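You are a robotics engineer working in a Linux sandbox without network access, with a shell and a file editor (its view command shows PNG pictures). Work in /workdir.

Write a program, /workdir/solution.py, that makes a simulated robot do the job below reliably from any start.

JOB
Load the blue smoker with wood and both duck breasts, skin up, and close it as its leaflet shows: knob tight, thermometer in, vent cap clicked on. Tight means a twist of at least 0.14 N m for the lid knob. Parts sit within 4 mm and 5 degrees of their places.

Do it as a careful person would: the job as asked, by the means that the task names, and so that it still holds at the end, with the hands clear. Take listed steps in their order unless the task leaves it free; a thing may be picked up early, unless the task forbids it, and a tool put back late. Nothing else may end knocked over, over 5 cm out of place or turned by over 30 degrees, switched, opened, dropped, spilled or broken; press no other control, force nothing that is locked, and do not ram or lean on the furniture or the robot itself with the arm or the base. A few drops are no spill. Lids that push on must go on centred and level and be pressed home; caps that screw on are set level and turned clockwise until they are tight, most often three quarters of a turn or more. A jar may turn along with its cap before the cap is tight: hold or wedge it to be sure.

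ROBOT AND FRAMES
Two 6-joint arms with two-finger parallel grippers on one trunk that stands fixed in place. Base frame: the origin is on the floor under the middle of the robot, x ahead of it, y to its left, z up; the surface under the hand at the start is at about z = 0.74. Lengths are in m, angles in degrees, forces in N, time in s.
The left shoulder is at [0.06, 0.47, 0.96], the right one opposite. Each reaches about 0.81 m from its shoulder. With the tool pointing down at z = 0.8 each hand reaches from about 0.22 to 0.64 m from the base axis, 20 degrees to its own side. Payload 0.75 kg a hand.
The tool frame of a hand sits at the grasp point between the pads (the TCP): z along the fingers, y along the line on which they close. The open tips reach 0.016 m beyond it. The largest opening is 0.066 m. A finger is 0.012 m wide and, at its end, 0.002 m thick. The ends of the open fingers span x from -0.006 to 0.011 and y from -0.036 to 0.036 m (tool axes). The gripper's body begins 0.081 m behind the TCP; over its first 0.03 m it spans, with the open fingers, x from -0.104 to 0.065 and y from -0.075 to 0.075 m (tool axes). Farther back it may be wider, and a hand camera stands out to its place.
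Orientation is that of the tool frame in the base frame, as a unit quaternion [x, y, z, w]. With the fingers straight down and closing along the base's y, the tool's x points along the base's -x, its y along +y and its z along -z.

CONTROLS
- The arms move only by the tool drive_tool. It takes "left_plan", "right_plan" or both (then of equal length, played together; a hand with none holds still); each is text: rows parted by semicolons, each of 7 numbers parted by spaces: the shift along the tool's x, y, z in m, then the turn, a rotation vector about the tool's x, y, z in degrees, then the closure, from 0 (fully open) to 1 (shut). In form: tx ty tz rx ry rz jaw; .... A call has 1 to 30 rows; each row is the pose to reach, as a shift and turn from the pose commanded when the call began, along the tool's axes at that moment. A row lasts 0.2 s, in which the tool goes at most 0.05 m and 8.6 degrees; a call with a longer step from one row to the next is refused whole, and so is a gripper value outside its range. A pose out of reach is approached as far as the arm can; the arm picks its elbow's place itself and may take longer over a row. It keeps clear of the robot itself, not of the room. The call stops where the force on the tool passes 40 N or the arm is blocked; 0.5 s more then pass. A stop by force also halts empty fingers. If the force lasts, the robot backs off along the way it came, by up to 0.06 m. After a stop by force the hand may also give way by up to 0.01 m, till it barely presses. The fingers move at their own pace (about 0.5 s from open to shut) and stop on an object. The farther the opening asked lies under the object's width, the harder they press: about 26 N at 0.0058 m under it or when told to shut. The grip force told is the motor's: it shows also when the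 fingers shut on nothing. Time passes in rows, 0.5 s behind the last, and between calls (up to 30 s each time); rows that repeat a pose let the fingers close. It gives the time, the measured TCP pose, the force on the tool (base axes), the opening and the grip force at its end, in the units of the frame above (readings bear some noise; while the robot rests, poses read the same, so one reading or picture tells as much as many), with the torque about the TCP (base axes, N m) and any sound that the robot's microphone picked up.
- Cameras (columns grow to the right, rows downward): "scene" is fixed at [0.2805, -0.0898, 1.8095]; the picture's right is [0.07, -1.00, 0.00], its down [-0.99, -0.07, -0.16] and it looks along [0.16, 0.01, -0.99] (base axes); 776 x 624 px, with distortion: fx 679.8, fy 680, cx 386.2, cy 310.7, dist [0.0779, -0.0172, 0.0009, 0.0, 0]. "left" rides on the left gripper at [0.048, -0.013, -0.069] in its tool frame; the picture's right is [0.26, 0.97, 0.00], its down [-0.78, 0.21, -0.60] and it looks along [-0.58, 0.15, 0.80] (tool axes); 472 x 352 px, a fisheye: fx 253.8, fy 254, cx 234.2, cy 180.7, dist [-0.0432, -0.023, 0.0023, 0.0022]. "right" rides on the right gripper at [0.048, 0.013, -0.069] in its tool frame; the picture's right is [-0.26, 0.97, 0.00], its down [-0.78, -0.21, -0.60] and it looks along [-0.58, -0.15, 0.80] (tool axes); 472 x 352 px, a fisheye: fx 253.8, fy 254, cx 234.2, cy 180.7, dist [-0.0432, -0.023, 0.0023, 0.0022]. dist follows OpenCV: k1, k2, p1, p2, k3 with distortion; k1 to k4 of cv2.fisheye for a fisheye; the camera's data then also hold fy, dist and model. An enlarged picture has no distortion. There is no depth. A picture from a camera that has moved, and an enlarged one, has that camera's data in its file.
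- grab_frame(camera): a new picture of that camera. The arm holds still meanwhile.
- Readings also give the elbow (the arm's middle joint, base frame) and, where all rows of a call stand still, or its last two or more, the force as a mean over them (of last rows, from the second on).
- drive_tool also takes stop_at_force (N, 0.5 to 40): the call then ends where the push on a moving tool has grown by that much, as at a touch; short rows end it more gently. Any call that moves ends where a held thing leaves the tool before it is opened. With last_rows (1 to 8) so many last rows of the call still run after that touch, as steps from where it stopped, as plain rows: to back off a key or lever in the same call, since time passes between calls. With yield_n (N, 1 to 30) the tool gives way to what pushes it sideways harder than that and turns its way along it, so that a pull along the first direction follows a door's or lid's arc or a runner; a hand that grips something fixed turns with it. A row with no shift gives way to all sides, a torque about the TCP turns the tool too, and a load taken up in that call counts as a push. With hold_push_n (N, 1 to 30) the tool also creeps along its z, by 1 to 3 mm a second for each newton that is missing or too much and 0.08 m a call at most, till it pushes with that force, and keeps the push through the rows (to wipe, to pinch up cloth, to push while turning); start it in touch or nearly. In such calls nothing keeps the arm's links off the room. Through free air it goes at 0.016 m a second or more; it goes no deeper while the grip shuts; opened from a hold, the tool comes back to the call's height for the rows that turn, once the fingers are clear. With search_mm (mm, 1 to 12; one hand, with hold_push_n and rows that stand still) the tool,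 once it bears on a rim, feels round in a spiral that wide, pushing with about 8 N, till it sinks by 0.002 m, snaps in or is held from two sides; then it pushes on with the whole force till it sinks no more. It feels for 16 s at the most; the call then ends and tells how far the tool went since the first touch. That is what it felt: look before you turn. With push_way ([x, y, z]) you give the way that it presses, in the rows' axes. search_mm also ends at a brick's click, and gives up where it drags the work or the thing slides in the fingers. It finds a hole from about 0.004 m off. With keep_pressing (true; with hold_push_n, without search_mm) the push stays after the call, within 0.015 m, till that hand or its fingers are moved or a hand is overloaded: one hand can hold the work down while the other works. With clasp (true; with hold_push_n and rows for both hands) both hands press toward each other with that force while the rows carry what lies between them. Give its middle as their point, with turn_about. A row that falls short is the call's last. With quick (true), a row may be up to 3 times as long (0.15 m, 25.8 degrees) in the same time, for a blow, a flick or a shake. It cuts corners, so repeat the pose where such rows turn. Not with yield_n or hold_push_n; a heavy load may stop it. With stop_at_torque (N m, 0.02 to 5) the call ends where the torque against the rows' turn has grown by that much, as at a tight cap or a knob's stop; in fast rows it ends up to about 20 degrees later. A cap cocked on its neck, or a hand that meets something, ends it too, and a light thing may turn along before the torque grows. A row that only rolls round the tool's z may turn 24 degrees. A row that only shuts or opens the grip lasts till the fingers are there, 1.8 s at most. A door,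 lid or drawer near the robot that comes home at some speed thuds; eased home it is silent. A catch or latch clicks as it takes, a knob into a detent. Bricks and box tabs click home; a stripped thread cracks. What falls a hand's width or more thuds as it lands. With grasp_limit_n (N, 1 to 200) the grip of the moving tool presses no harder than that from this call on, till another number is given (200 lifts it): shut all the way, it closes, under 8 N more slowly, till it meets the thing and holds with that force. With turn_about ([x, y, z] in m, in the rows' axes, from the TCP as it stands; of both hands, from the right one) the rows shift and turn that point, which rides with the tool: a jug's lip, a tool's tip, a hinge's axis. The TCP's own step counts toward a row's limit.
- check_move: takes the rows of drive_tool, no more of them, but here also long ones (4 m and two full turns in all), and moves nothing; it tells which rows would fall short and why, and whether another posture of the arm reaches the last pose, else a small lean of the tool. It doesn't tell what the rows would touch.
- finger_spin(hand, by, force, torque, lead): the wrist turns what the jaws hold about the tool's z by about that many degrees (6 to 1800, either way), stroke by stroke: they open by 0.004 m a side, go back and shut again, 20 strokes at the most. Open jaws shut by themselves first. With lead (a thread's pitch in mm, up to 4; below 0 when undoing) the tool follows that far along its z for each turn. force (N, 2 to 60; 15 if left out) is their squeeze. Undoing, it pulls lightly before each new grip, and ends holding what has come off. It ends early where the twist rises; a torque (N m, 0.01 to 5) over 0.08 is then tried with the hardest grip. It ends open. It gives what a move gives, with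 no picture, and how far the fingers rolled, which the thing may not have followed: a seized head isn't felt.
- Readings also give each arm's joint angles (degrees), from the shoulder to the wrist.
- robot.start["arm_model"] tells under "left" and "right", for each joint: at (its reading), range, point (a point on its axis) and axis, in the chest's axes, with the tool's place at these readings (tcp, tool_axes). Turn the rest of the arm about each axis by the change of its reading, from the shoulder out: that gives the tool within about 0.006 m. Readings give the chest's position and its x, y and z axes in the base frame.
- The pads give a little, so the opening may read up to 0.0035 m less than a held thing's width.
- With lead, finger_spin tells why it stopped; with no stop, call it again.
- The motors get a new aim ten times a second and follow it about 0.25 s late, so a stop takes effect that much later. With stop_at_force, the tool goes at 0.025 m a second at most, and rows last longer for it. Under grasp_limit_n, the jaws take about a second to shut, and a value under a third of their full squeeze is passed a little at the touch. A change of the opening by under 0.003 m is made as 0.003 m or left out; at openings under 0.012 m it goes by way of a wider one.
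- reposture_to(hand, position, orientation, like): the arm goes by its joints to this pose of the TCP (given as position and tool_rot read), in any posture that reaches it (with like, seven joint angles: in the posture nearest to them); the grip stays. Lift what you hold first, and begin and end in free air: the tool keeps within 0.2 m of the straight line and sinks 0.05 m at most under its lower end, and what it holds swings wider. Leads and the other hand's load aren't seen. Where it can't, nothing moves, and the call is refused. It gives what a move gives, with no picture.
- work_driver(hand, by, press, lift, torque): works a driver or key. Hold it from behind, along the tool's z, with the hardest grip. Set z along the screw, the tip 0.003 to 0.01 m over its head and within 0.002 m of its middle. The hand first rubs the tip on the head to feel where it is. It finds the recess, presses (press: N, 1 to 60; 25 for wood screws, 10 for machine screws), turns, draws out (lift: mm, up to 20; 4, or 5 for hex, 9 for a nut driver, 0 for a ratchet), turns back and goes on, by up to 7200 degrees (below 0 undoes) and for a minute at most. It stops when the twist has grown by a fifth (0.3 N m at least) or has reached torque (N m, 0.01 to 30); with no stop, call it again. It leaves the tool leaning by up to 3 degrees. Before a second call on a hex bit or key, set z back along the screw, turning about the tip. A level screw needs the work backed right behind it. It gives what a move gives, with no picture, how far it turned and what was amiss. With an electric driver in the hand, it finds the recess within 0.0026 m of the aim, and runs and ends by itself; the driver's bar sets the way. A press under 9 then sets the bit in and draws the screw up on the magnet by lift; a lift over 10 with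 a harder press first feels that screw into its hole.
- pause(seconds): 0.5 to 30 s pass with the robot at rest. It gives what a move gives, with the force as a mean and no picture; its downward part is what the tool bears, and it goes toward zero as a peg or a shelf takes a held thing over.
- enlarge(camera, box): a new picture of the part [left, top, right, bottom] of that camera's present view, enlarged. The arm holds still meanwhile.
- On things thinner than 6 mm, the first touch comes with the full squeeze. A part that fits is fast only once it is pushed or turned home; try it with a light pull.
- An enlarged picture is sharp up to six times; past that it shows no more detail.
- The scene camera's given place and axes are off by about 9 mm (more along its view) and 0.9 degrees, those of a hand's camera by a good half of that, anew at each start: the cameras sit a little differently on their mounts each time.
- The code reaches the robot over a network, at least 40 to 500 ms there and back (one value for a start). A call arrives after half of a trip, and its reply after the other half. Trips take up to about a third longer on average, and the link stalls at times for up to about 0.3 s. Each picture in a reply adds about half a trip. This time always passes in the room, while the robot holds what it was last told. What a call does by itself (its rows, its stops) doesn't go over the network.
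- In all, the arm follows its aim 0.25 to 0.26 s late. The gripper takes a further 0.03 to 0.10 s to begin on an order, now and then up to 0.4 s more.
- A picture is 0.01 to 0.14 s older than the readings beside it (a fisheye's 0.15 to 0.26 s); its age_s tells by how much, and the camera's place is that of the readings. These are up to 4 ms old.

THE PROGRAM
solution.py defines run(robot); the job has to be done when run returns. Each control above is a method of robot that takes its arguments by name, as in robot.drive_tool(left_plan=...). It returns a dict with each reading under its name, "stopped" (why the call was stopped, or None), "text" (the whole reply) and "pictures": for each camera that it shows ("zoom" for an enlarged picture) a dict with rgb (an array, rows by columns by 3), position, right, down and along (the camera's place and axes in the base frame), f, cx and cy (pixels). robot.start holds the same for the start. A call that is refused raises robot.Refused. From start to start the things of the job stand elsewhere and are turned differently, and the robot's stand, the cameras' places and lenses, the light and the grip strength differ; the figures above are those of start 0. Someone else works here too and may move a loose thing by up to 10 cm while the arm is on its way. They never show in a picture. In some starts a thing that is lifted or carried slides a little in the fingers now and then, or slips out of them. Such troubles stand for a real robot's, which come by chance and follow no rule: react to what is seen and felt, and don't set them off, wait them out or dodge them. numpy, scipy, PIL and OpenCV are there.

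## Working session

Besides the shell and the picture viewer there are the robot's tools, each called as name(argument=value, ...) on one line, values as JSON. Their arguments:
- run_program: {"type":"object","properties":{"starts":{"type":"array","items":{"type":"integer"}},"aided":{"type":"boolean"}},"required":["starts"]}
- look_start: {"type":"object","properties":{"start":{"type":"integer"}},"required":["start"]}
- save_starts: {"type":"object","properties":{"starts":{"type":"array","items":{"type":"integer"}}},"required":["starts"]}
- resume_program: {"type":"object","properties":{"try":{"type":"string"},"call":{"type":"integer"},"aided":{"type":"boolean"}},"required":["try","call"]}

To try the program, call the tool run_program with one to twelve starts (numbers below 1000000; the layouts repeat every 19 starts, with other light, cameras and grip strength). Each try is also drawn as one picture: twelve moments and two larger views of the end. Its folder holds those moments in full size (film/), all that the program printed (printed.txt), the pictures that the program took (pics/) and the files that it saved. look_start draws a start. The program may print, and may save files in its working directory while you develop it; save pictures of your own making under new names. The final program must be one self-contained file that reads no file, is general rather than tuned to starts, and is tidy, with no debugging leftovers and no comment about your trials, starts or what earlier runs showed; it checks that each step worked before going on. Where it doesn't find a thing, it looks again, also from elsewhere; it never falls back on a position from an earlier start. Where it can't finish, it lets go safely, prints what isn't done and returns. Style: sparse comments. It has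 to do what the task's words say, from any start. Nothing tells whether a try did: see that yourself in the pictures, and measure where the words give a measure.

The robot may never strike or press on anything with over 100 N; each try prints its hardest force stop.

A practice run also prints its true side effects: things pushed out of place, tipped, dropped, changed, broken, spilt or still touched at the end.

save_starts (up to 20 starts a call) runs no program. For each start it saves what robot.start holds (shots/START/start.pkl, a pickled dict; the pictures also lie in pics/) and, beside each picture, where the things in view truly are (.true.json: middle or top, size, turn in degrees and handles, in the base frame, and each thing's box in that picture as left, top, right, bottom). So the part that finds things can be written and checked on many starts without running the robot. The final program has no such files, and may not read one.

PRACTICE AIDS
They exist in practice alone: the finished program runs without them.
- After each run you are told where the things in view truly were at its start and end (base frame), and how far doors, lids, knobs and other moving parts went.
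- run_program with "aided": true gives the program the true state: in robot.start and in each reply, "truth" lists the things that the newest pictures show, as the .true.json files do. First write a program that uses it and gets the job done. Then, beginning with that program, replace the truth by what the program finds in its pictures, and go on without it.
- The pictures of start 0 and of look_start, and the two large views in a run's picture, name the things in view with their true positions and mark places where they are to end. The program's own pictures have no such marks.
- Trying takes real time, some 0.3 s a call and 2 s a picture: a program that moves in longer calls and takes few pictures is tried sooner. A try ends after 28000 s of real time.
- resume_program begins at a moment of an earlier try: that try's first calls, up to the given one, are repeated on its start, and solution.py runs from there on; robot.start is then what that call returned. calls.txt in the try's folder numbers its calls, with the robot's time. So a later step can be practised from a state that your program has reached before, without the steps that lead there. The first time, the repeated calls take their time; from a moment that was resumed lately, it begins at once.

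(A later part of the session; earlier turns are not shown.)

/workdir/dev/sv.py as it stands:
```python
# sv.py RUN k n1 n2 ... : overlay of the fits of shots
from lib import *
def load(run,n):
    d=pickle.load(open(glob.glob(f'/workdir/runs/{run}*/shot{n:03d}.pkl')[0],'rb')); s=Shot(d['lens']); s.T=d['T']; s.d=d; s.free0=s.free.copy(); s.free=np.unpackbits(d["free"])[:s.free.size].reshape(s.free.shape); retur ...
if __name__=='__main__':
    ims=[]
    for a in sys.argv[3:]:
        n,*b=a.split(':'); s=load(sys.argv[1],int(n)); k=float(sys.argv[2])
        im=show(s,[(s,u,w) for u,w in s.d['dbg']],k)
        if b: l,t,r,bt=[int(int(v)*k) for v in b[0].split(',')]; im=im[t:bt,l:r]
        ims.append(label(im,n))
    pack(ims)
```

run_program(starts=[282,283,284,285,286,287,288,289,290,291,295,310], aided=true)

```text
start 282: the program ran to its end; ended at 1604 s after 1089 calls; force stops 0; side effects: none; picture: runs/069_start282/film.png
truly, at the start (base frame, m): smoker pan middle [0.606, 0.178, 0.771], turned -85.0 degrees; cherry wood block middle [0.413, -0.064, 0.748], turned 129.0 degrees; cherry wood block middle [0.328, -0.035, 0.748], turned 4.0 degrees; cherry wood block middle [0.327, -0.093, 0.748], turned 99.0 degrees; drip guard middle [0.6, 0.013, 0.758], turned -90.0 degrees; wire smoker grid middle [0.57, -0.133, 0.755], turned -92.0 degrees; cured duck breast middle [0.369, 0.344, 0.761], turned -85.0 degrees; cured duck breast middle [0.387, 0.201, 0.761], turned -81.0 degrees; smoker lid middle [0.597, 0.347, 0.766], turned -92.0 degrees; lid thermometer middle [0.418, 0.04, 0.772], turned -98.0 degrees; lid knob middle [0.289, 0.028, 0.754], turned 68.0 degrees; vent cap middle [0.413, 0.0, 0.788], turned 82.0 degrees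; thermometer stand middle [0.416, 0.022, 0.76], turned -98.0 degrees; narrow meat board middle [0.378, 0.273, 0.744], turned -83.0 degrees; smoked duck chunk middle [0.449, -0.274, 0.762], turned 99.0 degrees; smoked duck chunk middle [0.523, -0.274, 0.762], turned 90.0 degrees
truly, at the end (base frame, m): smoker pan middle [0.302, 0.019, 0.771], turned -91.0 degrees; smoker lid middle [0.302, 0.019, 0.821], turned -91.0 degrees; lid thermometer middle [0.386, 0.017, 0.835], turned -91.0 degrees; lid knob middle [0.302, 0.019, 0.849], turned -39.0 degrees; vent cap middle [0.232, 0.02, 0.844], turned -61.0 degrees
Setback: the grid is not seen in the hand.
The duck is 4.9 mm and 1.9 degrees off its place.
The cap is 6.3 mm and 0.0 degrees off its place.
Setback: the cap is not where it was.
Setback: the right arm stopped: stopped in row 5 (right hand): the held thing left the tool; the commanded pose is now the measured one.
The smoker is loaded and closed.

start 283: the program ran to its end; ended at 1542 s after 962 calls; force stops 0; side effects: none; picture: runs/069_start283/film.png
truly, at the start (base frame, m): smoker pan middle [0.608, 0.077, 0.771], turned -90.0 degrees; cherry wood block middle [0.365, -0.125, 0.748], turned 10.0 degrees; cherry wood block middle [0.309, -0.303, 0.748], turned -113.0 degrees; cherry wood block middle [0.444, -0.17, 0.748], turned 41.0 degrees; drip guard middle [0.611, -0.098, 0.758], turned -81.0 degrees; wire smoker grid middle [0.616, -0.251, 0.755], turned 91.0 degrees; cured duck breast middle [0.358, 0.196, 0.761], turned -93.0 degrees; cured duck breast middle [0.356, 0.052, 0.761], turned -89.0 degrees; smoker lid middle [0.593, 0.253, 0.766], turned -99.0 degrees; lid thermometer middle [0.439,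 -0.046, 0.772], turned -99.0 degrees; lid knob middle [0.38, -0.258, 0.754], turned 130.0 degrees; vent cap middle [0.433, -0.086, 0.788], turned 81.0 degrees; thermometer stand middle [0.436, -0.064, 0.76], turned -99.0 degrees; smoked duck chunk middle [0.449, -0.374, 0.762], turned 99.0 degrees; narrow meat board middle [0.357, 0.124, 0.744], turned -91.0 degrees; smoked duck chunk middle [0.523, -0.374, 0.762], turned 90.0 degrees
truly, at the end (base frame, m): smoker pan middle [0.299, -0.102, 0.771], turned -89.0 degrees; smoker lid middle [0.3, -0.102, 0.821], turned -89.0 degrees; lid thermometer middle [0.383, -0.101, 0.835], turned -90.0 degrees; lid knob middle [0.3, -0.102, 0.849], turned 87.0 degrees; vent cap middle [0.23, -0.102, 0.844], turned 97.0 degrees; narrow meat board middle [0.357, 0.124, 0.744], turned -91.0 degrees
The block is 2.6 mm and 1.7 degrees off its place.
The cap is 6.9 mm and 0.0 degrees off its place.
Setback: the cap is not where it was.
The smoker is loaded and closed.

start 284: the program ran to its end; ended at 1214 s after 810 calls; force stops 0; side effects: none; picture: runs/069_start284/film.png
truly, at the start (base frame, m): smoker pan middle [0.587, -0.032, 0.771], turned -92.0 degrees; cherry wood block middle [0.336, 0.023, 0.748], turned 103.0 degrees; cherry wood block middle [0.419, -0.367, 0.748], turned -87.0 degrees; cherry wood block middle [0.431, -0.259, 0.748], turned 137.0 degrees; drip guard middle [0.597, -0.188, 0.758], turned -90.0 degrees; wire smoker grid middle [0.587, -0.348, 0.755], turned -81.0 degrees; cured duck breast middle [0.431, 0.152, 0.761], turned -92.0 degrees; cured duck breast middle [0.431, 0.008, 0.761], turned -88.0 degrees; smoker lid middle [0.59, 0.167, 0.766], turned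 -85.0 degrees; lid thermometer middle [0.403, -0.147, 0.772], turned -126.0 degrees; lid knob middle [0.305, -0.259, 0.754], turned -52.0 degrees; vent cap middle [0.379, -0.179, 0.788], turned 54.0 degrees; thermometer stand middle [0.392, -0.162, 0.76], turned -126.0 degrees; smoked duck chunk middle [0.449, -0.474, 0.762], turned 99.0 degrees; narrow meat board middle [0.431, 0.08, 0.744], turned -90.0 degrees; smoked duck chunk middle [0.523, -0.474, 0.762], turned 90.0 degrees
truly, at the end (base frame, m): smoker pan middle [0.293, -0.15, 0.771], turned -90.0 degrees; wire smoker grid middle [0.294, -0.15, 0.801], turned 90.0 degrees; smoker lid middle [0.294, -0.151, 0.821], turned -90.0 degrees; lid thermometer middle [0.255, 0.032, 0.772], turned -90.0 degrees; lid knob middle [0.294, -0.151, 0.849], turned 161.0 degrees; vent cap middle [0.238, -0.248, 0.752], turned 61.0 degrees; thermometer stand middle [0.255, 0.014, 0.76], turned -90.0 degrees
The cap is 7.3 mm and 0.0 degrees off its place.
Setback: the cap is nowhere to be seen.
Setback: the fingers closed to 16 mm on the cap.
Setback: the cap is not where it was.
Setback: no hand can move the cap.
Setback: no hand can move the cap.
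Setback: no hand can move the cap.
Setback: no hand can move the cap.
Setback: no hand can move the cap.
Setback: no hand can move the cap.
Not done: put in the cap, put in the thermometer, click the cap on, put the stand back.

start 285: the program ran to its end; ended at 1250 s after 797 calls; force stops 0; side effects: none; picture: runs/069_start285/film.png
truly, at the start (base frame, m): smoker pan middle [0.594, -0.033, 0.771], turned -82.0 degrees; cherry wood block middle [0.305, -0.028, 0.748], turned -79.0 degrees; cherry wood block middle [0.445, -0.31, 0.748], turned 103.0 degrees; cherry wood block middle [0.44, -0.25, 0.748], turned 71.0 degrees; drip guard middle [0.597, -0.188, 0.758], turned -90.0 degrees; wire smoker grid middle [0.6, -0.352, 0.755], turned -81.0 degrees; cured duck breast middle [0.428, 0.173, 0.761], turned -94.0 degrees; cured duck breast middle [0.424, 0.029, 0.761], turned -90.0 degrees; smoker lid middle [0.596, 0.158, 0.766], turned -86.0 degrees; lid thermometer middle [0.384, -0.121, 0.772], turned -70.0 degrees; lid knob middle [0.378, -0.308, 0.754], turned 99.0 degrees; vent cap middle [0.397, -0.159, 0.788], turned 110.0 degrees; narrow meat board middle [0.426, 0.101, 0.744], turned -92.0 degrees; thermometer stand middle [0.39, -0.138, 0.76], turned -70.0 degrees; smoked duck chunk middle [0.449, -0.474, 0.762], turned 99.0 degrees; smoked duck chunk middle [0.523, -0.474, 0.762], turned 90.0 degrees
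truly, at the end (base frame, m): smoker pan middle [0.295, -0.126, 0.771], turned -89.0 degrees; smoker lid middle [0.295, -0.125, 0.821], turned -89.0 degrees; lid thermometer middle [0.379, -0.124, 0.835], turned -89.0 degrees; lid knob middle [0.295, -0.125, 0.849], turned 23.0 degrees; vent cap middle [0.225, -0.126, 0.844], turned 86.0 degrees
Setback: the fingers meet something beside the thermometer.
The smoker is loaded and closed.

start 286: the program ran to its end; ended at 1268 s after 850 calls; force stops 0; side effects: none; picture: runs/069_start286/film.png
truly, at the start (base frame, m): smoker pan middle [0.591, 0.065, 0.771], turned -91.0 degrees; cherry wood block middle [0.47, -0.051, 0.748], turned 79.0 degrees; cherry wood block middle [0.353, -0.181, 0.748], turned 134.0 degrees; cherry wood block middle [0.369, -0.258, 0.748], turned -73.0 degrees; drip guard middle [0.602, -0.085, 0.758], turned -89.0 degrees; wire smoker grid middle [0.544, -0.238, 0.755], turned -87.0 degrees; cured duck breast middle [0.424, 0.248, 0.761], turned -104.0 degrees; cured duck breast middle [0.395, 0.107, 0.761], turned -100.0 degrees; smoker lid middle [0.589, 0.232, 0.766], turned -89.0 degrees; lid thermometer middle [0.398, -0.06, 0.772], turned -85.0 degrees; lid knob middle [0.295, -0.261, 0.754], turned 142.0 degrees; vent cap middle [0.402, -0.1, 0.788], turned 95.0 degrees; thermometer stand middle [0.4, -0.078, 0.76], turned -85.0 degrees; narrow meat board middle [0.409, 0.178, 0.744], turned -102.0 degrees; smoked duck chunk middle [0.449, -0.374, 0.762], turned 99.0 degrees; smoked duck chunk middle [0.523, -0.374, 0.762], turned 90.0 degrees
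truly, at the end (base frame, m): smoker pan middle [0.294, -0.055, 0.771], turned -90.0 degrees; smoker lid middle [0.294, -0.054, 0.821], turned -90.0 degrees; lid thermometer middle [0.377, -0.053, 0.835], turned -90.0 degrees; lid knob middle [0.294, -0.054, 0.849], turned 1.0 degrees; vent cap middle [0.224, -0.054, 0.844], turned 70.0 degrees
The cap is 6.5 mm and 0.0 degrees off its place.
The smoker is loaded and closed.

start 287: the program ran to its end; ended at 1880 s after 1132 calls; force stops 0; side effects: none; picture: runs/069_start287/film.png
truly, at the start (base frame, m): smoker pan middle [0.603, 0.077, 0.771], turned -92.0 degrees; cherry wood block middle [0.347, -0.001, 0.748], turned 99.0 degrees; cherry wood block middle [0.378, -0.324, 0.748], turned -120.0 degrees; cherry wood block middle [0.277, -0.161, 0.748], turned 34.0 degrees; drip guard middle [0.57, -0.08, 0.758], turned -86.0 degrees; wire smoker grid middle [0.528, -0.241, 0.755], turned -82.0 degrees; cured duck breast middle [0.432, 0.269, 0.761], turned -92.0 degrees; cured duck breast middle [0.431, 0.125, 0.761], turned -88.0 degrees; smoker lid middle [0.6, 0.255, 0.766], turned 90.0 degrees; lid thermometer middle [0.406, -0.068, 0.772], turned -60.0 degrees; lid knob middle [0.298, -0.283, 0.754], turned 64.0 degrees; vent cap middle [0.427, -0.103, 0.788], turned 120.0 degrees; narrow meat board middle [0.432, 0.197, 0.744], turned -90.0 degrees; thermometer stand middle [0.416, -0.084, 0.76], turned -60.0 degrees; smoked duck chunk middle [0.449, -0.374, 0.762], turned 99.0 degrees
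truly, at the end (base frame, m): smoker pan middle [0.298, -0.036, 0.771], turned -90.0 degrees; smoker lid middle [0.299, -0.036, 0.821], turned -91.0 degrees; lid thermometer middle [0.382, -0.037, 0.835], turned -90.0 degrees; lid knob middle [0.299, -0.036, 0.849], turned -21.0 degrees; vent cap middle [0.229, -0.035, 0.844], turned 23.0 degrees
Setback: the block is not where it was.
The duck is 9.1 mm and 1.9 degrees off its place.
The cap is 6.6 mm and 0.0 degrees off its place.
Setback: the cap slipped out.
The smoker is loaded and closed.

start 288: the program ran to its end; ended at 1565 s after 1160 calls; force stops 0; side effects: sm vent is still touched; picture: runs/069_start288/film.png
truly, at the start (base frame, m): smoker pan middle [0.587, 0.066, 0.771], turned -88.0 degrees; cherry wood block middle [0.383, -0.21, 0.748], turned -95.0 degrees; cherry wood block middle [0.33, -0.076, 0.748], turned -69.0 degrees; cherry wood block middle [0.439, -0.209, 0.748], turned 155.0 degrees; drip guard middle [0.583, -0.099, 0.758], turned -91.0 degrees; wire smoker grid middle [0.599, -0.25, 0.755], turned -88.0 degrees; cured duck breast middle [0.394, 0.267, 0.761], turned -85.0 degrees; cured duck breast middle [0.412, 0.125, 0.761], turned -81.0 degrees; smoker lid middle [0.591, 0.262, 0.766], turned -96.0 degrees; lid thermometer middle [0.441, -0.072, 0.772], turned -107.0 degrees; lid knob middle [0.294, -0.327, 0.754], turned 175.0 degrees; vent cap middle [0.429, -0.11, 0.788], turned 73.0 degrees; narrow meat board middle [0.403, 0.196, 0.744], turned -83.0 degrees; thermometer stand middle [0.436, -0.089, 0.76], turned -107.0 degrees; smoked duck chunk middle [0.449, -0.374, 0.762], turned 99.0 degrees; smoked duck chunk middle [0.523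, -0.374, 0.762], turned 90.0 degrees
truly, at the end (base frame, m): smoker pan middle [0.297, -0.041, 0.771], turned -89.0 degrees; drip guard middle [0.298, -0.04, 0.762], turned -89.0 degrees; smoker lid middle [0.297, -0.041, 0.821], turned -89.0 degrees; lid thermometer middle [0.303, -0.193, 0.772], turned -91.0 degrees; lid knob middle [0.297, -0.041, 0.849], turned 120.0 degrees; vent cap middle [0.185, -0.022, 0.838], turned -55.0 degrees; thermometer stand middle [0.302, -0.211, 0.76], turned -91.0 degrees
Setback: the pan is not where it was.
The cap is 4.6 mm and 0.0 degrees off its place.
Setback: the cap is nowhere to be seen.
Setback: the cap is not seen in the hand.
Setback: the left arm stopped: stopped in row 5 (left hand): the held thing left the tool; the commanded pose is now the measured one.
Setback: the cap is nowhere to be seen.
Setback: the cap is not where it was.
Setback: the fingers closed to 35 mm on the cap.
Setback: the cap is not where it was.
Not done: put in the cap, put in the thermometer, click the cap on, put the stand back.

start 289: the program ran to its end; ended at 1543 s after 979 calls; force stops 0; side effects: none; picture: runs/069_start289/film.png
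truly, at the start (base frame, m): smoker pan middle [0.61, 0.064, 0.771], turned -88.0 degrees; cherry wood block middle [0.331, -0.005, 0.748], turned -20.0 degrees; cherry wood block middle [0.519, -0.069, 0.748], turned -132.0 degrees; cherry wood block middle [0.594, -0.058, 0.748], turned 55.0 degrees; drip guard middle [0.305, -0.191, 0.758], turned -16.0 degrees; wire smoker grid middle [0.571, -0.202, 0.755], turned -94.0 degrees; cured duck breast middle [0.425, 0.245, 0.761], turned -89.0 degrees; cured duck breast middle [0.433, 0.102, 0.761], turned -85.0 degrees; smoker lid middle [0.597, 0.242, 0.766], turned -92.0 degrees; lid thermometer middle [0.431, -0.053, 0.772], turned -85.0 degrees; lid knob middle [0.424, -0.285, 0.754], turned 83.0 degrees; vent cap middle [0.434, -0.093, 0.788], turned 95.0 degrees; thermometer stand middle [0.432, -0.071, 0.76], turned -85.0 degrees; narrow meat board middle [0.429, 0.174, 0.744], turned -87.0 degrees; smoked duck chunk middle [0.449, -0.374, 0.762], turned 99.0 degrees; smoked duck chunk middle [0.523, -0.374, 0.762], turned 90.0 degrees
truly, at the end (base frame, m): smoker pan middle [0.301, -0.054, 0.771], turned -90.0 degrees; smoker lid middle [0.301, -0.053, 0.821], turned -90.0 degrees; lid thermometer middle [0.384, -0.053, 0.835], turned -91.0 degrees; lid knob middle [0.301, -0.053, 0.849], turned -58.0 degrees; vent cap middle [0.231, -0.053, 0.844], turned 62.0 degrees
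Setback: the block is not where it was.
The cap is 4.9 mm and 0.0 degrees off its place.
Setback: the cap is nowhere to be seen.
The smoker is loaded and closed.

start 290: the program ran to its end; ended at 1467 s after 1007 calls; force stops 0; side effects: none; picture: runs/069_start290/film.png
truly, at the start (base frame, m): smoker pan middle [0.599, 0.115, 0.771], turned -82.0 degrees; cherry wood block middle [0.339, 0.116, 0.748], turned 110.0 degrees; cherry wood block middle [0.426, -0.236, 0.748], turned 125.0 degrees; cherry wood block middle [0.318, 0.031, 0.748], turned -24.0 degrees; drip guard middle [0.612, -0.048, 0.758], turned -90.0 degrees; wire smoker grid middle [0.592, -0.2, 0.755], turned -91.0 degrees; cured duck breast middle [0.431, 0.302, 0.761], turned -92.0 degrees; cured duck breast middle [0.431, 0.158, 0.761], turned -88.0 degrees; smoker lid middle [0.587, 0.299, 0.766], turned -87.0 degrees; lid thermometer middle [0.421, 0.024, 0.772], turned -77.0 degrees; lid knob middle [0.325, -0.191, 0.754], turned 115.0 degrees; vent cap middle [0.43, -0.014, 0.788], turned 103.0 degrees; narrow meat board middle [0.431, 0.23, 0.744], turned -90.0 degrees; thermometer stand middle [0.425, 0.007, 0.76], turned -77.0 degrees; smoked duck chunk middle [0.449, -0.324, 0.762], turned 99.0 degrees
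truly, at the end (base frame, m): smoker pan middle [0.298, -0.007, 0.771], turned -90.0 degrees; smoker lid middle [0.299, -0.007, 0.821], turned -90.0 degrees; lid thermometer middle [0.382, -0.006, 0.835], turned -90.0 degrees; lid knob middle [0.299, -0.007, 0.849], turned 18.0 degrees; vent cap middle [0.229, -0.007, 0.844], turned 78.0 degrees
The block is 13.8 mm and 7.4 degrees off its place.
The cap is 7.1 mm and 0.0 degrees off its place.
Setback: the left arm stopped: stopped in row 4 (left hand): the held thing left the tool; the commanded pose is now the measured one.
The smoker is loaded and closed.

start 291: the program ran to its end; ended at 1524 s after 965 calls; force stops 0; side effects: none; picture: runs/069_start291/film.png
truly, at the start (base frame, m): smoker pan middle [0.589, 0.183, 0.771], turned -97.0 degrees; cherry wood block middle [0.375, -0.054, 0.748], turned 80.0 degrees; cherry wood block middle [0.431, 0.106, 0.748], turned 125.0 degrees; cherry wood block middle [0.367, -0.138, 0.748], turned -65.0 degrees; drip guard middle [0.608, 0.016, 0.758], turned -98.0 degrees; wire smoker grid middle [0.606, -0.142, 0.755], turned -87.0 degrees; cured duck breast middle [0.416, 0.374, 0.761], turned -93.0 degrees; cured duck breast middle [0.414, 0.23, 0.761], turned -89.0 degrees; smoker lid middle [0.592, 0.357, 0.766], turned -87.0 degrees; lid thermometer middle [0.426, 0.039, 0.772], turned -129.0 degrees; lid knob middle [0.344, -0.227, 0.754], turned -109.0 degrees; vent cap middle [0.4, 0.007, 0.788], turned 51.0 degrees; thermometer stand middle [0.414, 0.025, 0.76], turned -129.0 degrees; narrow meat board middle [0.415, 0.302, 0.744], turned -91.0 degrees; smoked duck chunk middle [0.449, -0.274, 0.762], turned 99.0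 degrees; smoked duck chunk middle [0.523, -0.274, 0.762], turned 90.0 degrees
truly, at the end (base frame, m): smoker pan middle [0.298, 0.012, 0.771], turned -91.0 degrees; smoker lid middle [0.298, 0.011, 0.821], turned -91.0 degrees; lid thermometer middle [0.382, 0.01, 0.835], turned -92.0 degrees; lid knob middle [0.298, 0.011, 0.849], turned 151.0 degrees; vent cap middle [0.228, 0.012, 0.844], turned 102.0 degrees
The block is 2.6 mm and 0.2 degrees off its place.
The cap is 5.5 mm and 0.0 degrees off its place.
The smoker is loaded and closed.

start 295: the program ran to its end; ended at 1623 s after 983 calls; force stops 0; side effects: none; picture: runs/069_start295/film.png
truly, at the start (base frame, m): smoker pan middle [0.593, 0.182, 0.771], turned -91.0 degrees; cherry wood block middle [0.465, -0.001, 0.748], turned 74.0 degrees; cherry wood block middle [0.325, 0.206, 0.748], turned -179.0 degrees; cherry wood block middle [0.452, -0.198, 0.748], turned -40.0 degrees; drip guard middle [0.599, 0.024, 0.758], turned -93.0 degrees; wire smoker grid middle [0.62, -0.139, 0.755], turned -95.0 degrees; cured duck breast middle [0.438, 0.34, 0.761], turned -93.0 degrees; cured duck breast middle [0.435, 0.196, 0.761], turned -89.0 degrees; smoker lid middle [0.603, 0.366, 0.766], turned -92.0 degrees; lid thermometer middle [0.389, 0.066, 0.772], turned -104.0 degrees; lid knob middle [0.373, -0.228, 0.754], turned -172.0 degrees; vent cap middle [0.379, 0.027, 0.788], turned 76.0 degrees; thermometer stand middle [0.384, 0.048, 0.76], turned -104.0 degrees; smoked duck chunk middle [0.449, -0.274, 0.762], turned 99.0 degrees; smoked duck chunk middle [0.523, -0.274, 0.762], turned 90.0 degrees; narrow meat board middle [0.436, 0.268, 0.744],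 turned -91.0 degrees
truly, at the end (base frame, m): smoker pan middle [0.298, 0.021, 0.771], turned -91.0 degrees; smoker lid middle [0.299, 0.021, 0.821], turned -91.0 degrees; lid thermometer middle [0.382, 0.018, 0.835], turned -92.0 degrees; lid knob middle [0.299, 0.021, 0.849], turned 143.0 degrees; vent cap middle [0.229, 0.023, 0.844], turned -46.0 degrees
The cap is 5.8 mm and 0.0 degrees off its place.
Setback: the left arm stopped: stopped in row 16 (left hand): the held thing left the tool; the commanded pose is now the measured one.
The smoker is loaded and closed.

start 310: the program ran to its end; ended at 1501 s after 1073 calls; force stops 0; side effects: none; picture: runs/069_start310/film.png
truly, at the start (base frame, m): smoker pan middle [0.589, 0.183, 0.771], turned -97.0 degrees; cherry wood block middle [0.375, -0.054, 0.748], turned 80.0 degrees; cherry wood block middle [0.431, 0.106, 0.748], turned 125.0 degrees; cherry wood block middle [0.367, -0.138, 0.748], turned -65.0 degrees; drip guard middle [0.608, 0.016, 0.758], turned -98.0 degrees; wire smoker grid middle [0.606, -0.142, 0.755], turned -87.0 degrees; cured duck breast middle [0.416, 0.374, 0.761], turned -93.0 degrees; cured duck breast middle [0.414, 0.23, 0.761], turned -89.0 degrees; smoker lid middle [0.592, 0.357, 0.766], turned -87.0 degrees; lid thermometer middle [0.426, 0.039, 0.772], turned -129.0 degrees; lid knob middle [0.344, -0.227, 0.754], turned -109.0 degrees; vent cap middle [0.4, 0.007, 0.788], turned 51.0 degrees; narrow meat board middle [0.415, 0.302, 0.744], turned -91.0 degrees; thermometer stand middle [0.414, 0.025, 0.76], turned -129.0 degrees; smoked duck chunk middle [0.449, -0.274, 0.762], turned 99.0 degrees; smoked duck chunk middle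 [0.523, -0.274, 0.762], turned 90.0 degrees
truly, at the end (base frame, m): smoker pan middle [0.297, 0.016, 0.771], turned -90.0 degrees; smoker lid middle [0.298, 0.016, 0.821], turned -90.0 degrees; lid thermometer middle [0.381, 0.015, 0.835], turned -91.0 degrees; lid knob middle [0.298, 0.016, 0.849], turned 164.0 degrees; vent cap middle [0.228, 0.016, 0.844], turned -100.0 degrees
Setback: the right arm stopped: stopped in row 9 (right hand): the held thing left the tool; the commanded pose is now the measured one.
The block is 2.7 mm and 1.5 degrees off its place.
The cap is 6.3 mm and 0.0 degrees off its place.
Setback: the cap is nowhere to be seen.
Setback: the cap is not where it was.
The smoker is loaded and closed.
```

```bash
cd /workdir/dev; python3 fin.py 069; for r in 284 288; do echo == $r; grep -E "FORCED|!!!|GRASP|MERIT cap|AUDIT cap|FLIP|SURVEY" ../runs/069_start$r/trace.txt | sed -n '/FORCED/,$p' | cut -c1-170 | head -70; done
```

```text
069_start282 bl 1.0/1 bl 0.2/0 bl 0.2/1 gu 0.2/0 gr 1.1/0 du 1.1/0 du 1.5/0 kn 0.0/0 ca 0.5/0 th 1.0/0 stand 35/-11 tw [0.43]
069_start283 bl 3.5/1 bl 0.2/1 bl 1.0/1 gu 0.2/1 gr 1.1/0 du 1.5/2 du 1.0/1 kn 0.0/0 ca 1.1/0 th 0.7/1 stand 41/-10 tw [0.33]
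069_start284 bl 2.2/1 bl 0.2/1 bl 1.4/0 gu 0.2/0 gr 1.5/0 du 0.6/1 du 1.5/1 kn 0.0/0 ca 11.1/0/t49 stand 223/-36 tw [0.38]
069_start285 bl 2.2/0 bl 1.0/0 bl 1.0/2 gu 1.0/1 gr 2.3/0 du 0.8/1 du 1.9/0 kn 0.0/0 ca 0.5/0 th 1.0/0 stand 30/19 tw [0.32]
069_start286 bl 1.4/1 bl 1.0/1 bl 1.0/1 gu 0.2/0 gr 1.5/0 du 1.2/0 du 1.2/1 kn 0.0/0 ca 0.5/0 th 1.2/0 stand 23/8 tw [0.32]
069_start287 bl 1.0/1 bl 1.0/1 bl 1.0/1 gu 0.2/0 gr 2.3/0 du 2.5/0 du 2.1/0 kn 0.0/0 ca 0.5/0 th 0.7/1 stand 35/21 tw [0.31]
069_start288 bl 2.0/1 bl 1.0/0 bl 1.0/1 gu 1.0/0 gr 0.5/0 du 0.7/0 du 1.0/0 kn 0.0/0 ca 46.4/0/t134 stand 181/-16 tw [0.31]
069_start289 bl 1.0/0 bl 1.0/1 bl 0.2/1 gu 1.0/0 gr 1.1/0 du 0.6/0 du 1.2/0 kn 0.0/0 ca 9.1/0/t42 ca 0.5/0 th 0.6/1 stand 45/6 tw [0.32]
069_start290 bl 2.2/0 bl 2.0/2 bl 1.0/1 gu 1.0/0 gr 2.1/0 du 1.2/0 du 1.8/1 kn 0.0/0 ca 0.5/0 th 1.2/0 stand 21/9 tw [0.32]
069_start291 bl 1.4/1 bl 1.0/1 bl 0.2/0 gu 1.0/0 gr 1.1/0 du 0.8/0 du 0.7/0 kn 0.0/0 ca 0.5/0 th 1.0/1 stand 33/-17 tw [0.33]
069_start295 bl 1.4/1 bl 0.2/1 bl 1.0/0 gu 1.4/0 gr 1.5/0 du 1.0/0 du 1.5/0 kn 0.0/0 ca 0.5/0 th 1.7/1 stand 43/-17 tw [0.55]
069_start310 bl 1.0/0 bl 2.2/0 bl 1.4/0 gu 1.0/0 gr 2.1/0 du 1.2/1 du 2.1/0 kn 0.0/0 ca 9.1/0/t43 ca 0.5/0 th 1.2/1 stand 47/-21 tw [0.33]
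== 284
603 FORCED OFFSET [ 5.1 -1.2  0. ]
608   AUDIT cap vs lid err [-0.3  0.5  0.3] yaw 0.3 tilt est 0.2 true 1 true rel [  5.  -71.   65.5] yaw -180.0
610   AUDIT cap vs lid err [-0.1  0.   0.5] yaw -0.1 tilt est 0.3 true 1 true rel [  5.  -71.   56.5] yaw -180.0
618   AUDIT cap vs lid err [ 1.3  2.  -4.9] yaw 8.9 tilt est 0.1 true 49 true rel [  9.  -71.   46.5] yaw 171.0
620 SURVEY #193
621   AUDIT cap vs lid err [ 1.3  1.8 -4.8] yaw 8.9 tilt est 0.1 true 49 true rel [  9.  -71.   46.5] yaw 171.0
621 !!! the cap is nowhere to be seen 
622 SURVEY #195
636 MERIT cap 0.17 0.33
650 MERIT cap 0.22 0.33
653   AUDIT cap vs world err [ 4.7 -2.6 -4.7] yaw -80.1 tilt est 0.1 true 49 
653 MERIT cap 0.55 0.33
655 GRASP cap right (60, 0, 8) [ 226.7 -161.6  836.8]
665   AUDIT cap vs world err [ 6.4 -2.3 -4.8] yaw -79.9 tilt est 0.1 true 49 
666 !!! the fingers closed to 16 mm on the cap 
670 SURVEY #230
674   FLIP
678   AUDIT cap vs world err [ 2.1 -2.4  0.4] yaw -18.7 tilt est 179.3 true 180 
678 MERIT cap 0.96 0.33
679 GRASP cap right (-135, 145, 7) [ 212.1 -189.3  851.9]
689   AUDIT cap vs world err [ 1.  -0.4  0.2] yaw -30.2 tilt est 179.5 true 180 
697   AUDIT cap vs world err [ 0.3 -1.4 -4.5] yaw 39.8 tilt est 105.1 true 106 
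708 SURVEY #246
712   AUDIT cap vs world err [ 2.3 -2.5  0. ] yaw -89.8 tilt est 89.7 true 90 
712 MERIT cap 0.74 0.33
713 GRASP cap right (180, 95, 7) [ 256.1 -298.7  752. ]
723   AUDIT cap vs world err [ 2.4 -2.7 -0.3] yaw -89.8 tilt est 90.0 true 90 
731   AUDIT cap vs world err [ 1.8 -2.7 -1.3] yaw -89.8 tilt est 89.2 true 89 
742 SURVEY #258
747   AUDIT cap vs world err [ 1.8 -2.  -0. ] yaw 89.2 tilt est 90.2 true 90 
747 MERIT cap 0.7 0.33
748 GRASP cap right (0, 85, 7) [ 275.6 -298.3  752. ]
760   AUDIT cap vs world err [ 1.8 -1.8  0.1] yaw 89.4 tilt est 90.9 true 90 
768   AUDIT cap vs world err [ 1.9 -3.4 -0.2] yaw 89.7 tilt est 91.1 true 90 
779 SURVEY #271
783   AUDIT cap vs world err [ 1.9 -2.9  0. ] yaw -89.8 tilt est 89.8 true 90 
783 MERIT cap 0.73 0.33
784 GRASP cap right (0, 85, 7) [ 277.7 -297.2  752. ]
791 !!! the cap is not where it was 
794 SURVEY #280
799   AUDIT cap vs world err [ 2.5 -3.   0. ] yaw 89.8 tilt est 89.8 true 90 
799 MERIT cap 0.67 0.33
800 !!! no hand can move the cap 
801 SURVEY #287
802 !!! no hand can move the cap 
803 SURVEY #289
804 !!! no hand can move the cap 
805 SURVEY #291
806 !!! no hand can move the cap 
807 SURVEY #293
808 !!! no hand can move the cap 
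809 SURVEY #295
810 !!! no hand can move the cap 
== 288
693 FORCED OFFSET [ 1.3 -4.4  0. ]
698   AUDIT cap vs lid err [ 1.  -1.5 -0.4] yaw -0.3 tilt est 0.5 true 1 true rel [  1.  -75.   65.5] yaw -135.0
703   AUDIT cap vs lid err [ 1.  -0.4 -0.2] yaw -1.0 tilt est 0.8 true 1 true rel [  1.  -75.   57.5] yaw -134.0
705   AUDIT cap vs lid err [ 0.6 -0.1 -0.4] yaw -1.0 tilt est 0.6 true 1 true rel [  2.  -75.   56.5] yaw -134.0
713   AUDIT cap vs lid err [ 37.4 -19.5   6.2] yaw 11.0 tilt est 0.2 true 134 true rel [ -20.  -111.7   35.5] yaw 34.0
715 SURVEY #219
716   AUDIT cap vs lid err [ 37.4 -20.    6.2] yaw 11.0 tilt est 0.2 true 134 true rel [ -20.  -111.7   35.5] yaw 34.0
716 !!! the cap is nowhere to be seen 
717 SURVEY #221
734 MERIT cap 0.28 0.33
751 MERIT cap 0.29 0.33
754   FLIP
754   AUDIT cap vs world err [0.  0.8 6.6] yaw 55.9 tilt est 5.2 true 135 
754 MERIT cap 0.33 0.33
756 GRASP cap right (45, 0, 8) [184.5 -21.6 837.1]
769   AUDIT cap vs world err [-2.2 -1.   5.9] yaw 57.3 tilt est 6.9 true 135 
775 !!! the cap is not seen in the hand 
782   AUDIT cap vs world err [ 0.5 -0.6  4.1] yaw 49.7 tilt est 7.4 true 141 
791   FLIP
791   AUDIT cap vs world err [-0.7 -0.8  5.9] yaw 89.6 tilt est 180.0 true 144 
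793 SURVEY #267
807 MERIT cap 0 0.33
810   FLIP
810   FLIP
810 MERIT cap 0.28 0.33
814 MERIT cap 0 0.33
818 MERIT cap 0 0.33
822 MERIT cap 0.18 0.33
826 MERIT cap 0 0.33
830 MERIT cap 0 0.33
834 MERIT cap 0 0.33
838 MERIT cap 0 0.33
842 MERIT cap 0 0.33
846 MERIT cap 0 0.33
850 MERIT cap 0 0.33
854 MERIT cap 0 0.33
858 MERIT cap 0 0.33
862 MERIT cap 0 0.33
875 MERIT cap 0 0.33
878   FLIP
878   FLIP
878   AUDIT cap vs world err [0.3 0.3 7.1] yaw 55.3 tilt est 5.8 true 135 
878 MERIT cap 0.25 0.2
880 GRASP cap left (60, 0, 8) [184.6 -25.2 836.7]
893   AUDIT cap vs world err [-0.9 -3.8  5.5] yaw 55.4 tilt est 7.1 true 135 
895 !!! the left arm stopped: stopped in row 5 (left hand): the held thing left the tool; the commanded pose is now the measured one 
905 SURVEY #314
921 MERIT cap 0 0.33
937 MERIT cap 0 0.33
940 MERIT cap 0 0.33
944 MERIT cap 0 0.33
948 MERIT cap 0 0.33
952 MERIT cap 0 0.33
956 MERIT cap 0 0.33
960 MERIT cap 0 0.33
964 MERIT cap 0 0.33
968 MERIT cap 0 0.33
972 MERIT cap 0 0.33
976 MERIT cap 0 0.33
980 MERIT cap 0 0.33
984 MERIT cap 0 0.33
988 MERIT cap 0 0.33
992 MERIT cap 0 0.33
1007 MERIT cap 0 0.33
1008 !!! the cap is nowhere to be seen 
1009 SURVEY #376
1027 MERIT cap 0 0.33
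1045 MERIT cap 0 0.33
1048 MERIT cap 0 0.33
1052   AUDIT cap vs world err [ 318.1 -411.8  -89.6] yaw -29.4 tilt est 180.0 true 135 
```

View /workdir/runs/069_start284/film.png

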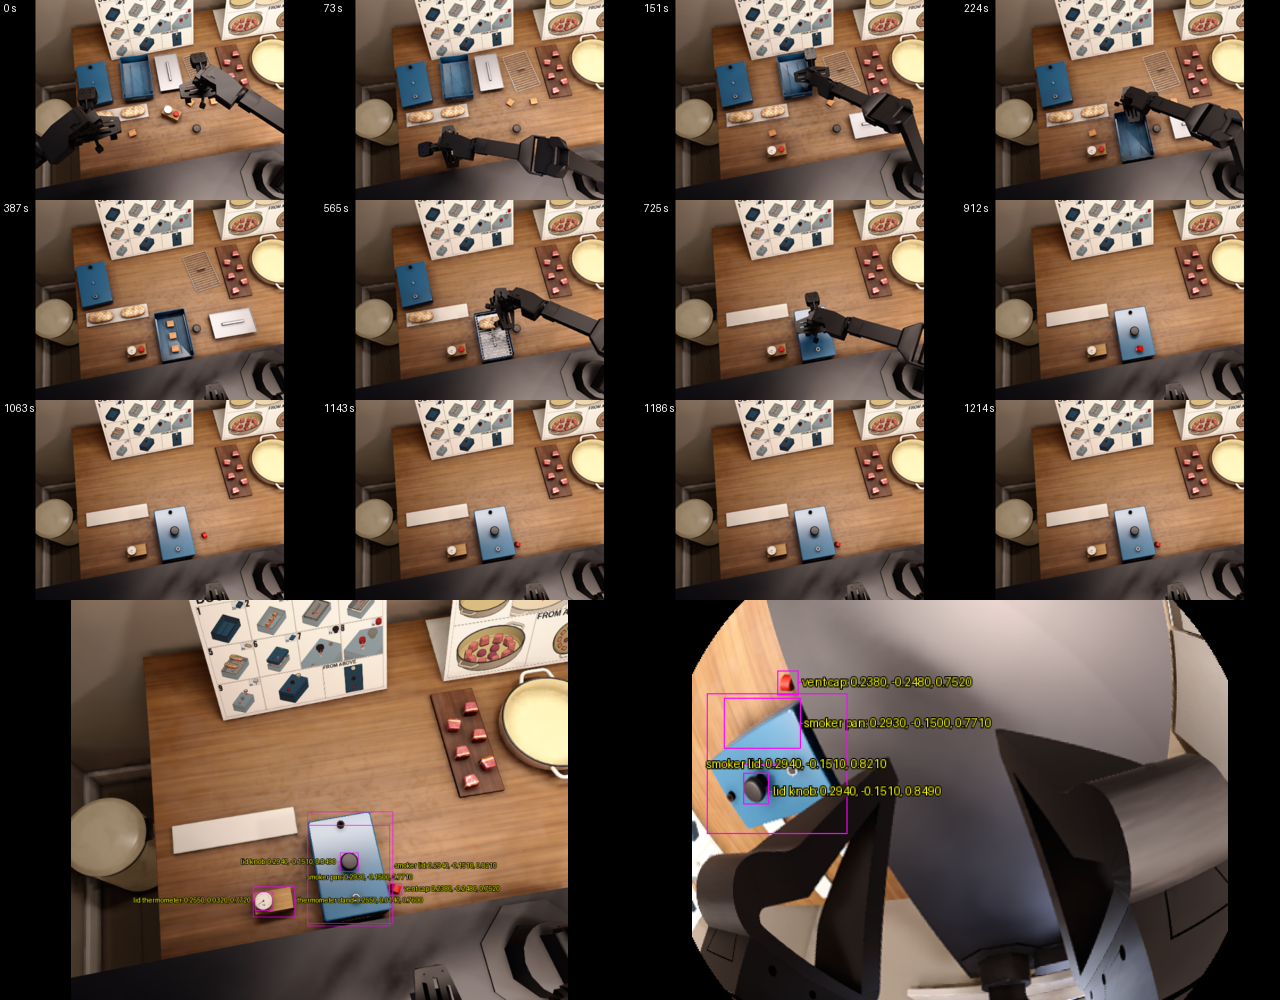

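```bash
cd /workdir/dev; awk '$1>=708 && $1<=800' ../runs/069_start284/trace.txt | grep -E "GRASP|  end |FLIP|look |SURVEY|!!!" | cut -c1-150; python3 hol.py 069_start284:246:290
```

```text
708 SURVEY #246
709   end 0.25 0.1 False
709   end -0.03 0.05 False
709   end -0.26 0.04 False
709   end 0.05 -0.0 False
712   end 0.07 0.01 False
712   end 0.25 0.08 False
712   end -0.07 0.1 False
712   end -0.25 0.02 False
713 GRASP cap right (180, 95, 7) [ 256.1 -298.7  752. ]
716 look right #252 at [ 252.9 -295.5  915.4] q [ 37.  -10.9 131.1   9.5  61.1  80.3]
718 look right #253 at [ 253.2 -293.5  820.7] q [ 37.4   3.4 138.5  11.6  39.3  76.8]
718   end 0.23 0.13 False
720 look right #254 at [ 253.9 -294.9  786.8] q [ 37.5  10.  139.8  12.6  31.3  75.5]
720   end 0.3 0.1 False
723 look right #255 at [ 253.1 -295.8  764.9] q [ 37.2  14.7 140.   14.7  26.8  72.9]
723   end 0.36 0.06 False
726 look right #256 at [ 250.6 -297.3  784.2] q [ 37.5  10.5 139.9  12.5  31.7  75.7]
731 look right #257 at [ 274.8 -286.9  786.3] q [ 43.2  13.7 133.4  -5.3  36.4 -53.4]
742 SURVEY #258
743   end 0.25 0.01 False
743   end 0.09 -0.0 False
743   end -0.25 0.21 False
743   end -0.25 0.2 False
743   end -0.08 0.03 False
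743   end 0.24 0.0 False
746   end -0.05 0.07 False
748 GRASP cap right (0, 85, 7) [ 275.6 -298.3  752. ]
751 look right #265 at [ 273.7 -286.2  915.5] q [ 43.1  -5.6 125.4  -1.8  63.2 -57.5]
753 look right #266 at [ 274.4 -285.7  821.2] q [ 43.1   7.3 132.6  -3.5  43.2 -54.5]
753   end -0.24 0.01 False
755 look right #267 at [ 273.2 -284.6  786.8] q [ 43.6  13.6 133.5  -4.8  36.2 -52.6]
755   end -0.3 0.02 False
760 look right #268 at [ 273.1 -285.6  764.2] q [ 43.5  17.9 133.7  -6.1  31.9 -51.5]
760   end -0.37 0.02 False
763 look right #269 at [ 272.3 -287.   784.1] q [ 43.7  13.9 133.7  -5.7  36.1 -51.8]
768 look right #270 at [ 276.2 -293.   786.2] q [ 34.8  11.4 137.6  13.5  30.2 102.7]
779 SURVEY #271
780   end 0.25 0.12 False
780   end 0.09 -0.0 False
780   end -0.23 0.21 False
780   end -0.26 0.08 False
780   end -0.08 0.03 False
780   end 0.25 0.14 False
783   end -0.08 0.08 False
784 GRASP cap right (0, 85, 7) [ 277.7 -297.2  752. ]
787 look right #277 at [ 275.2 -285.1  915.3] q [ 42.9  -5.3 125.1  -1.5  63.2 -57.8]
789 look right #278 at [ 275.5 -285.3  821.7] q [ 42.6   7.2 132.5  -2.6  43.  -55.7]
789   end -0.24 0.06 False
791 look right #279 at [ 276.  -284.3  786.2] q [ 43.   14.  132.9  -4.2  36.5 -53.5]
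791 !!! the cap is not where it was 
794 SURVEY #280
796   end 0.19 0.14 False
796   end -0.1 0.04 False
796   end -0.2 0.04 False
796   end -0.2 0.03 False
796   end 0.11 -0.01 False
796   end 0.19 0.13 False
800 !!! no hand can move the cap 
```

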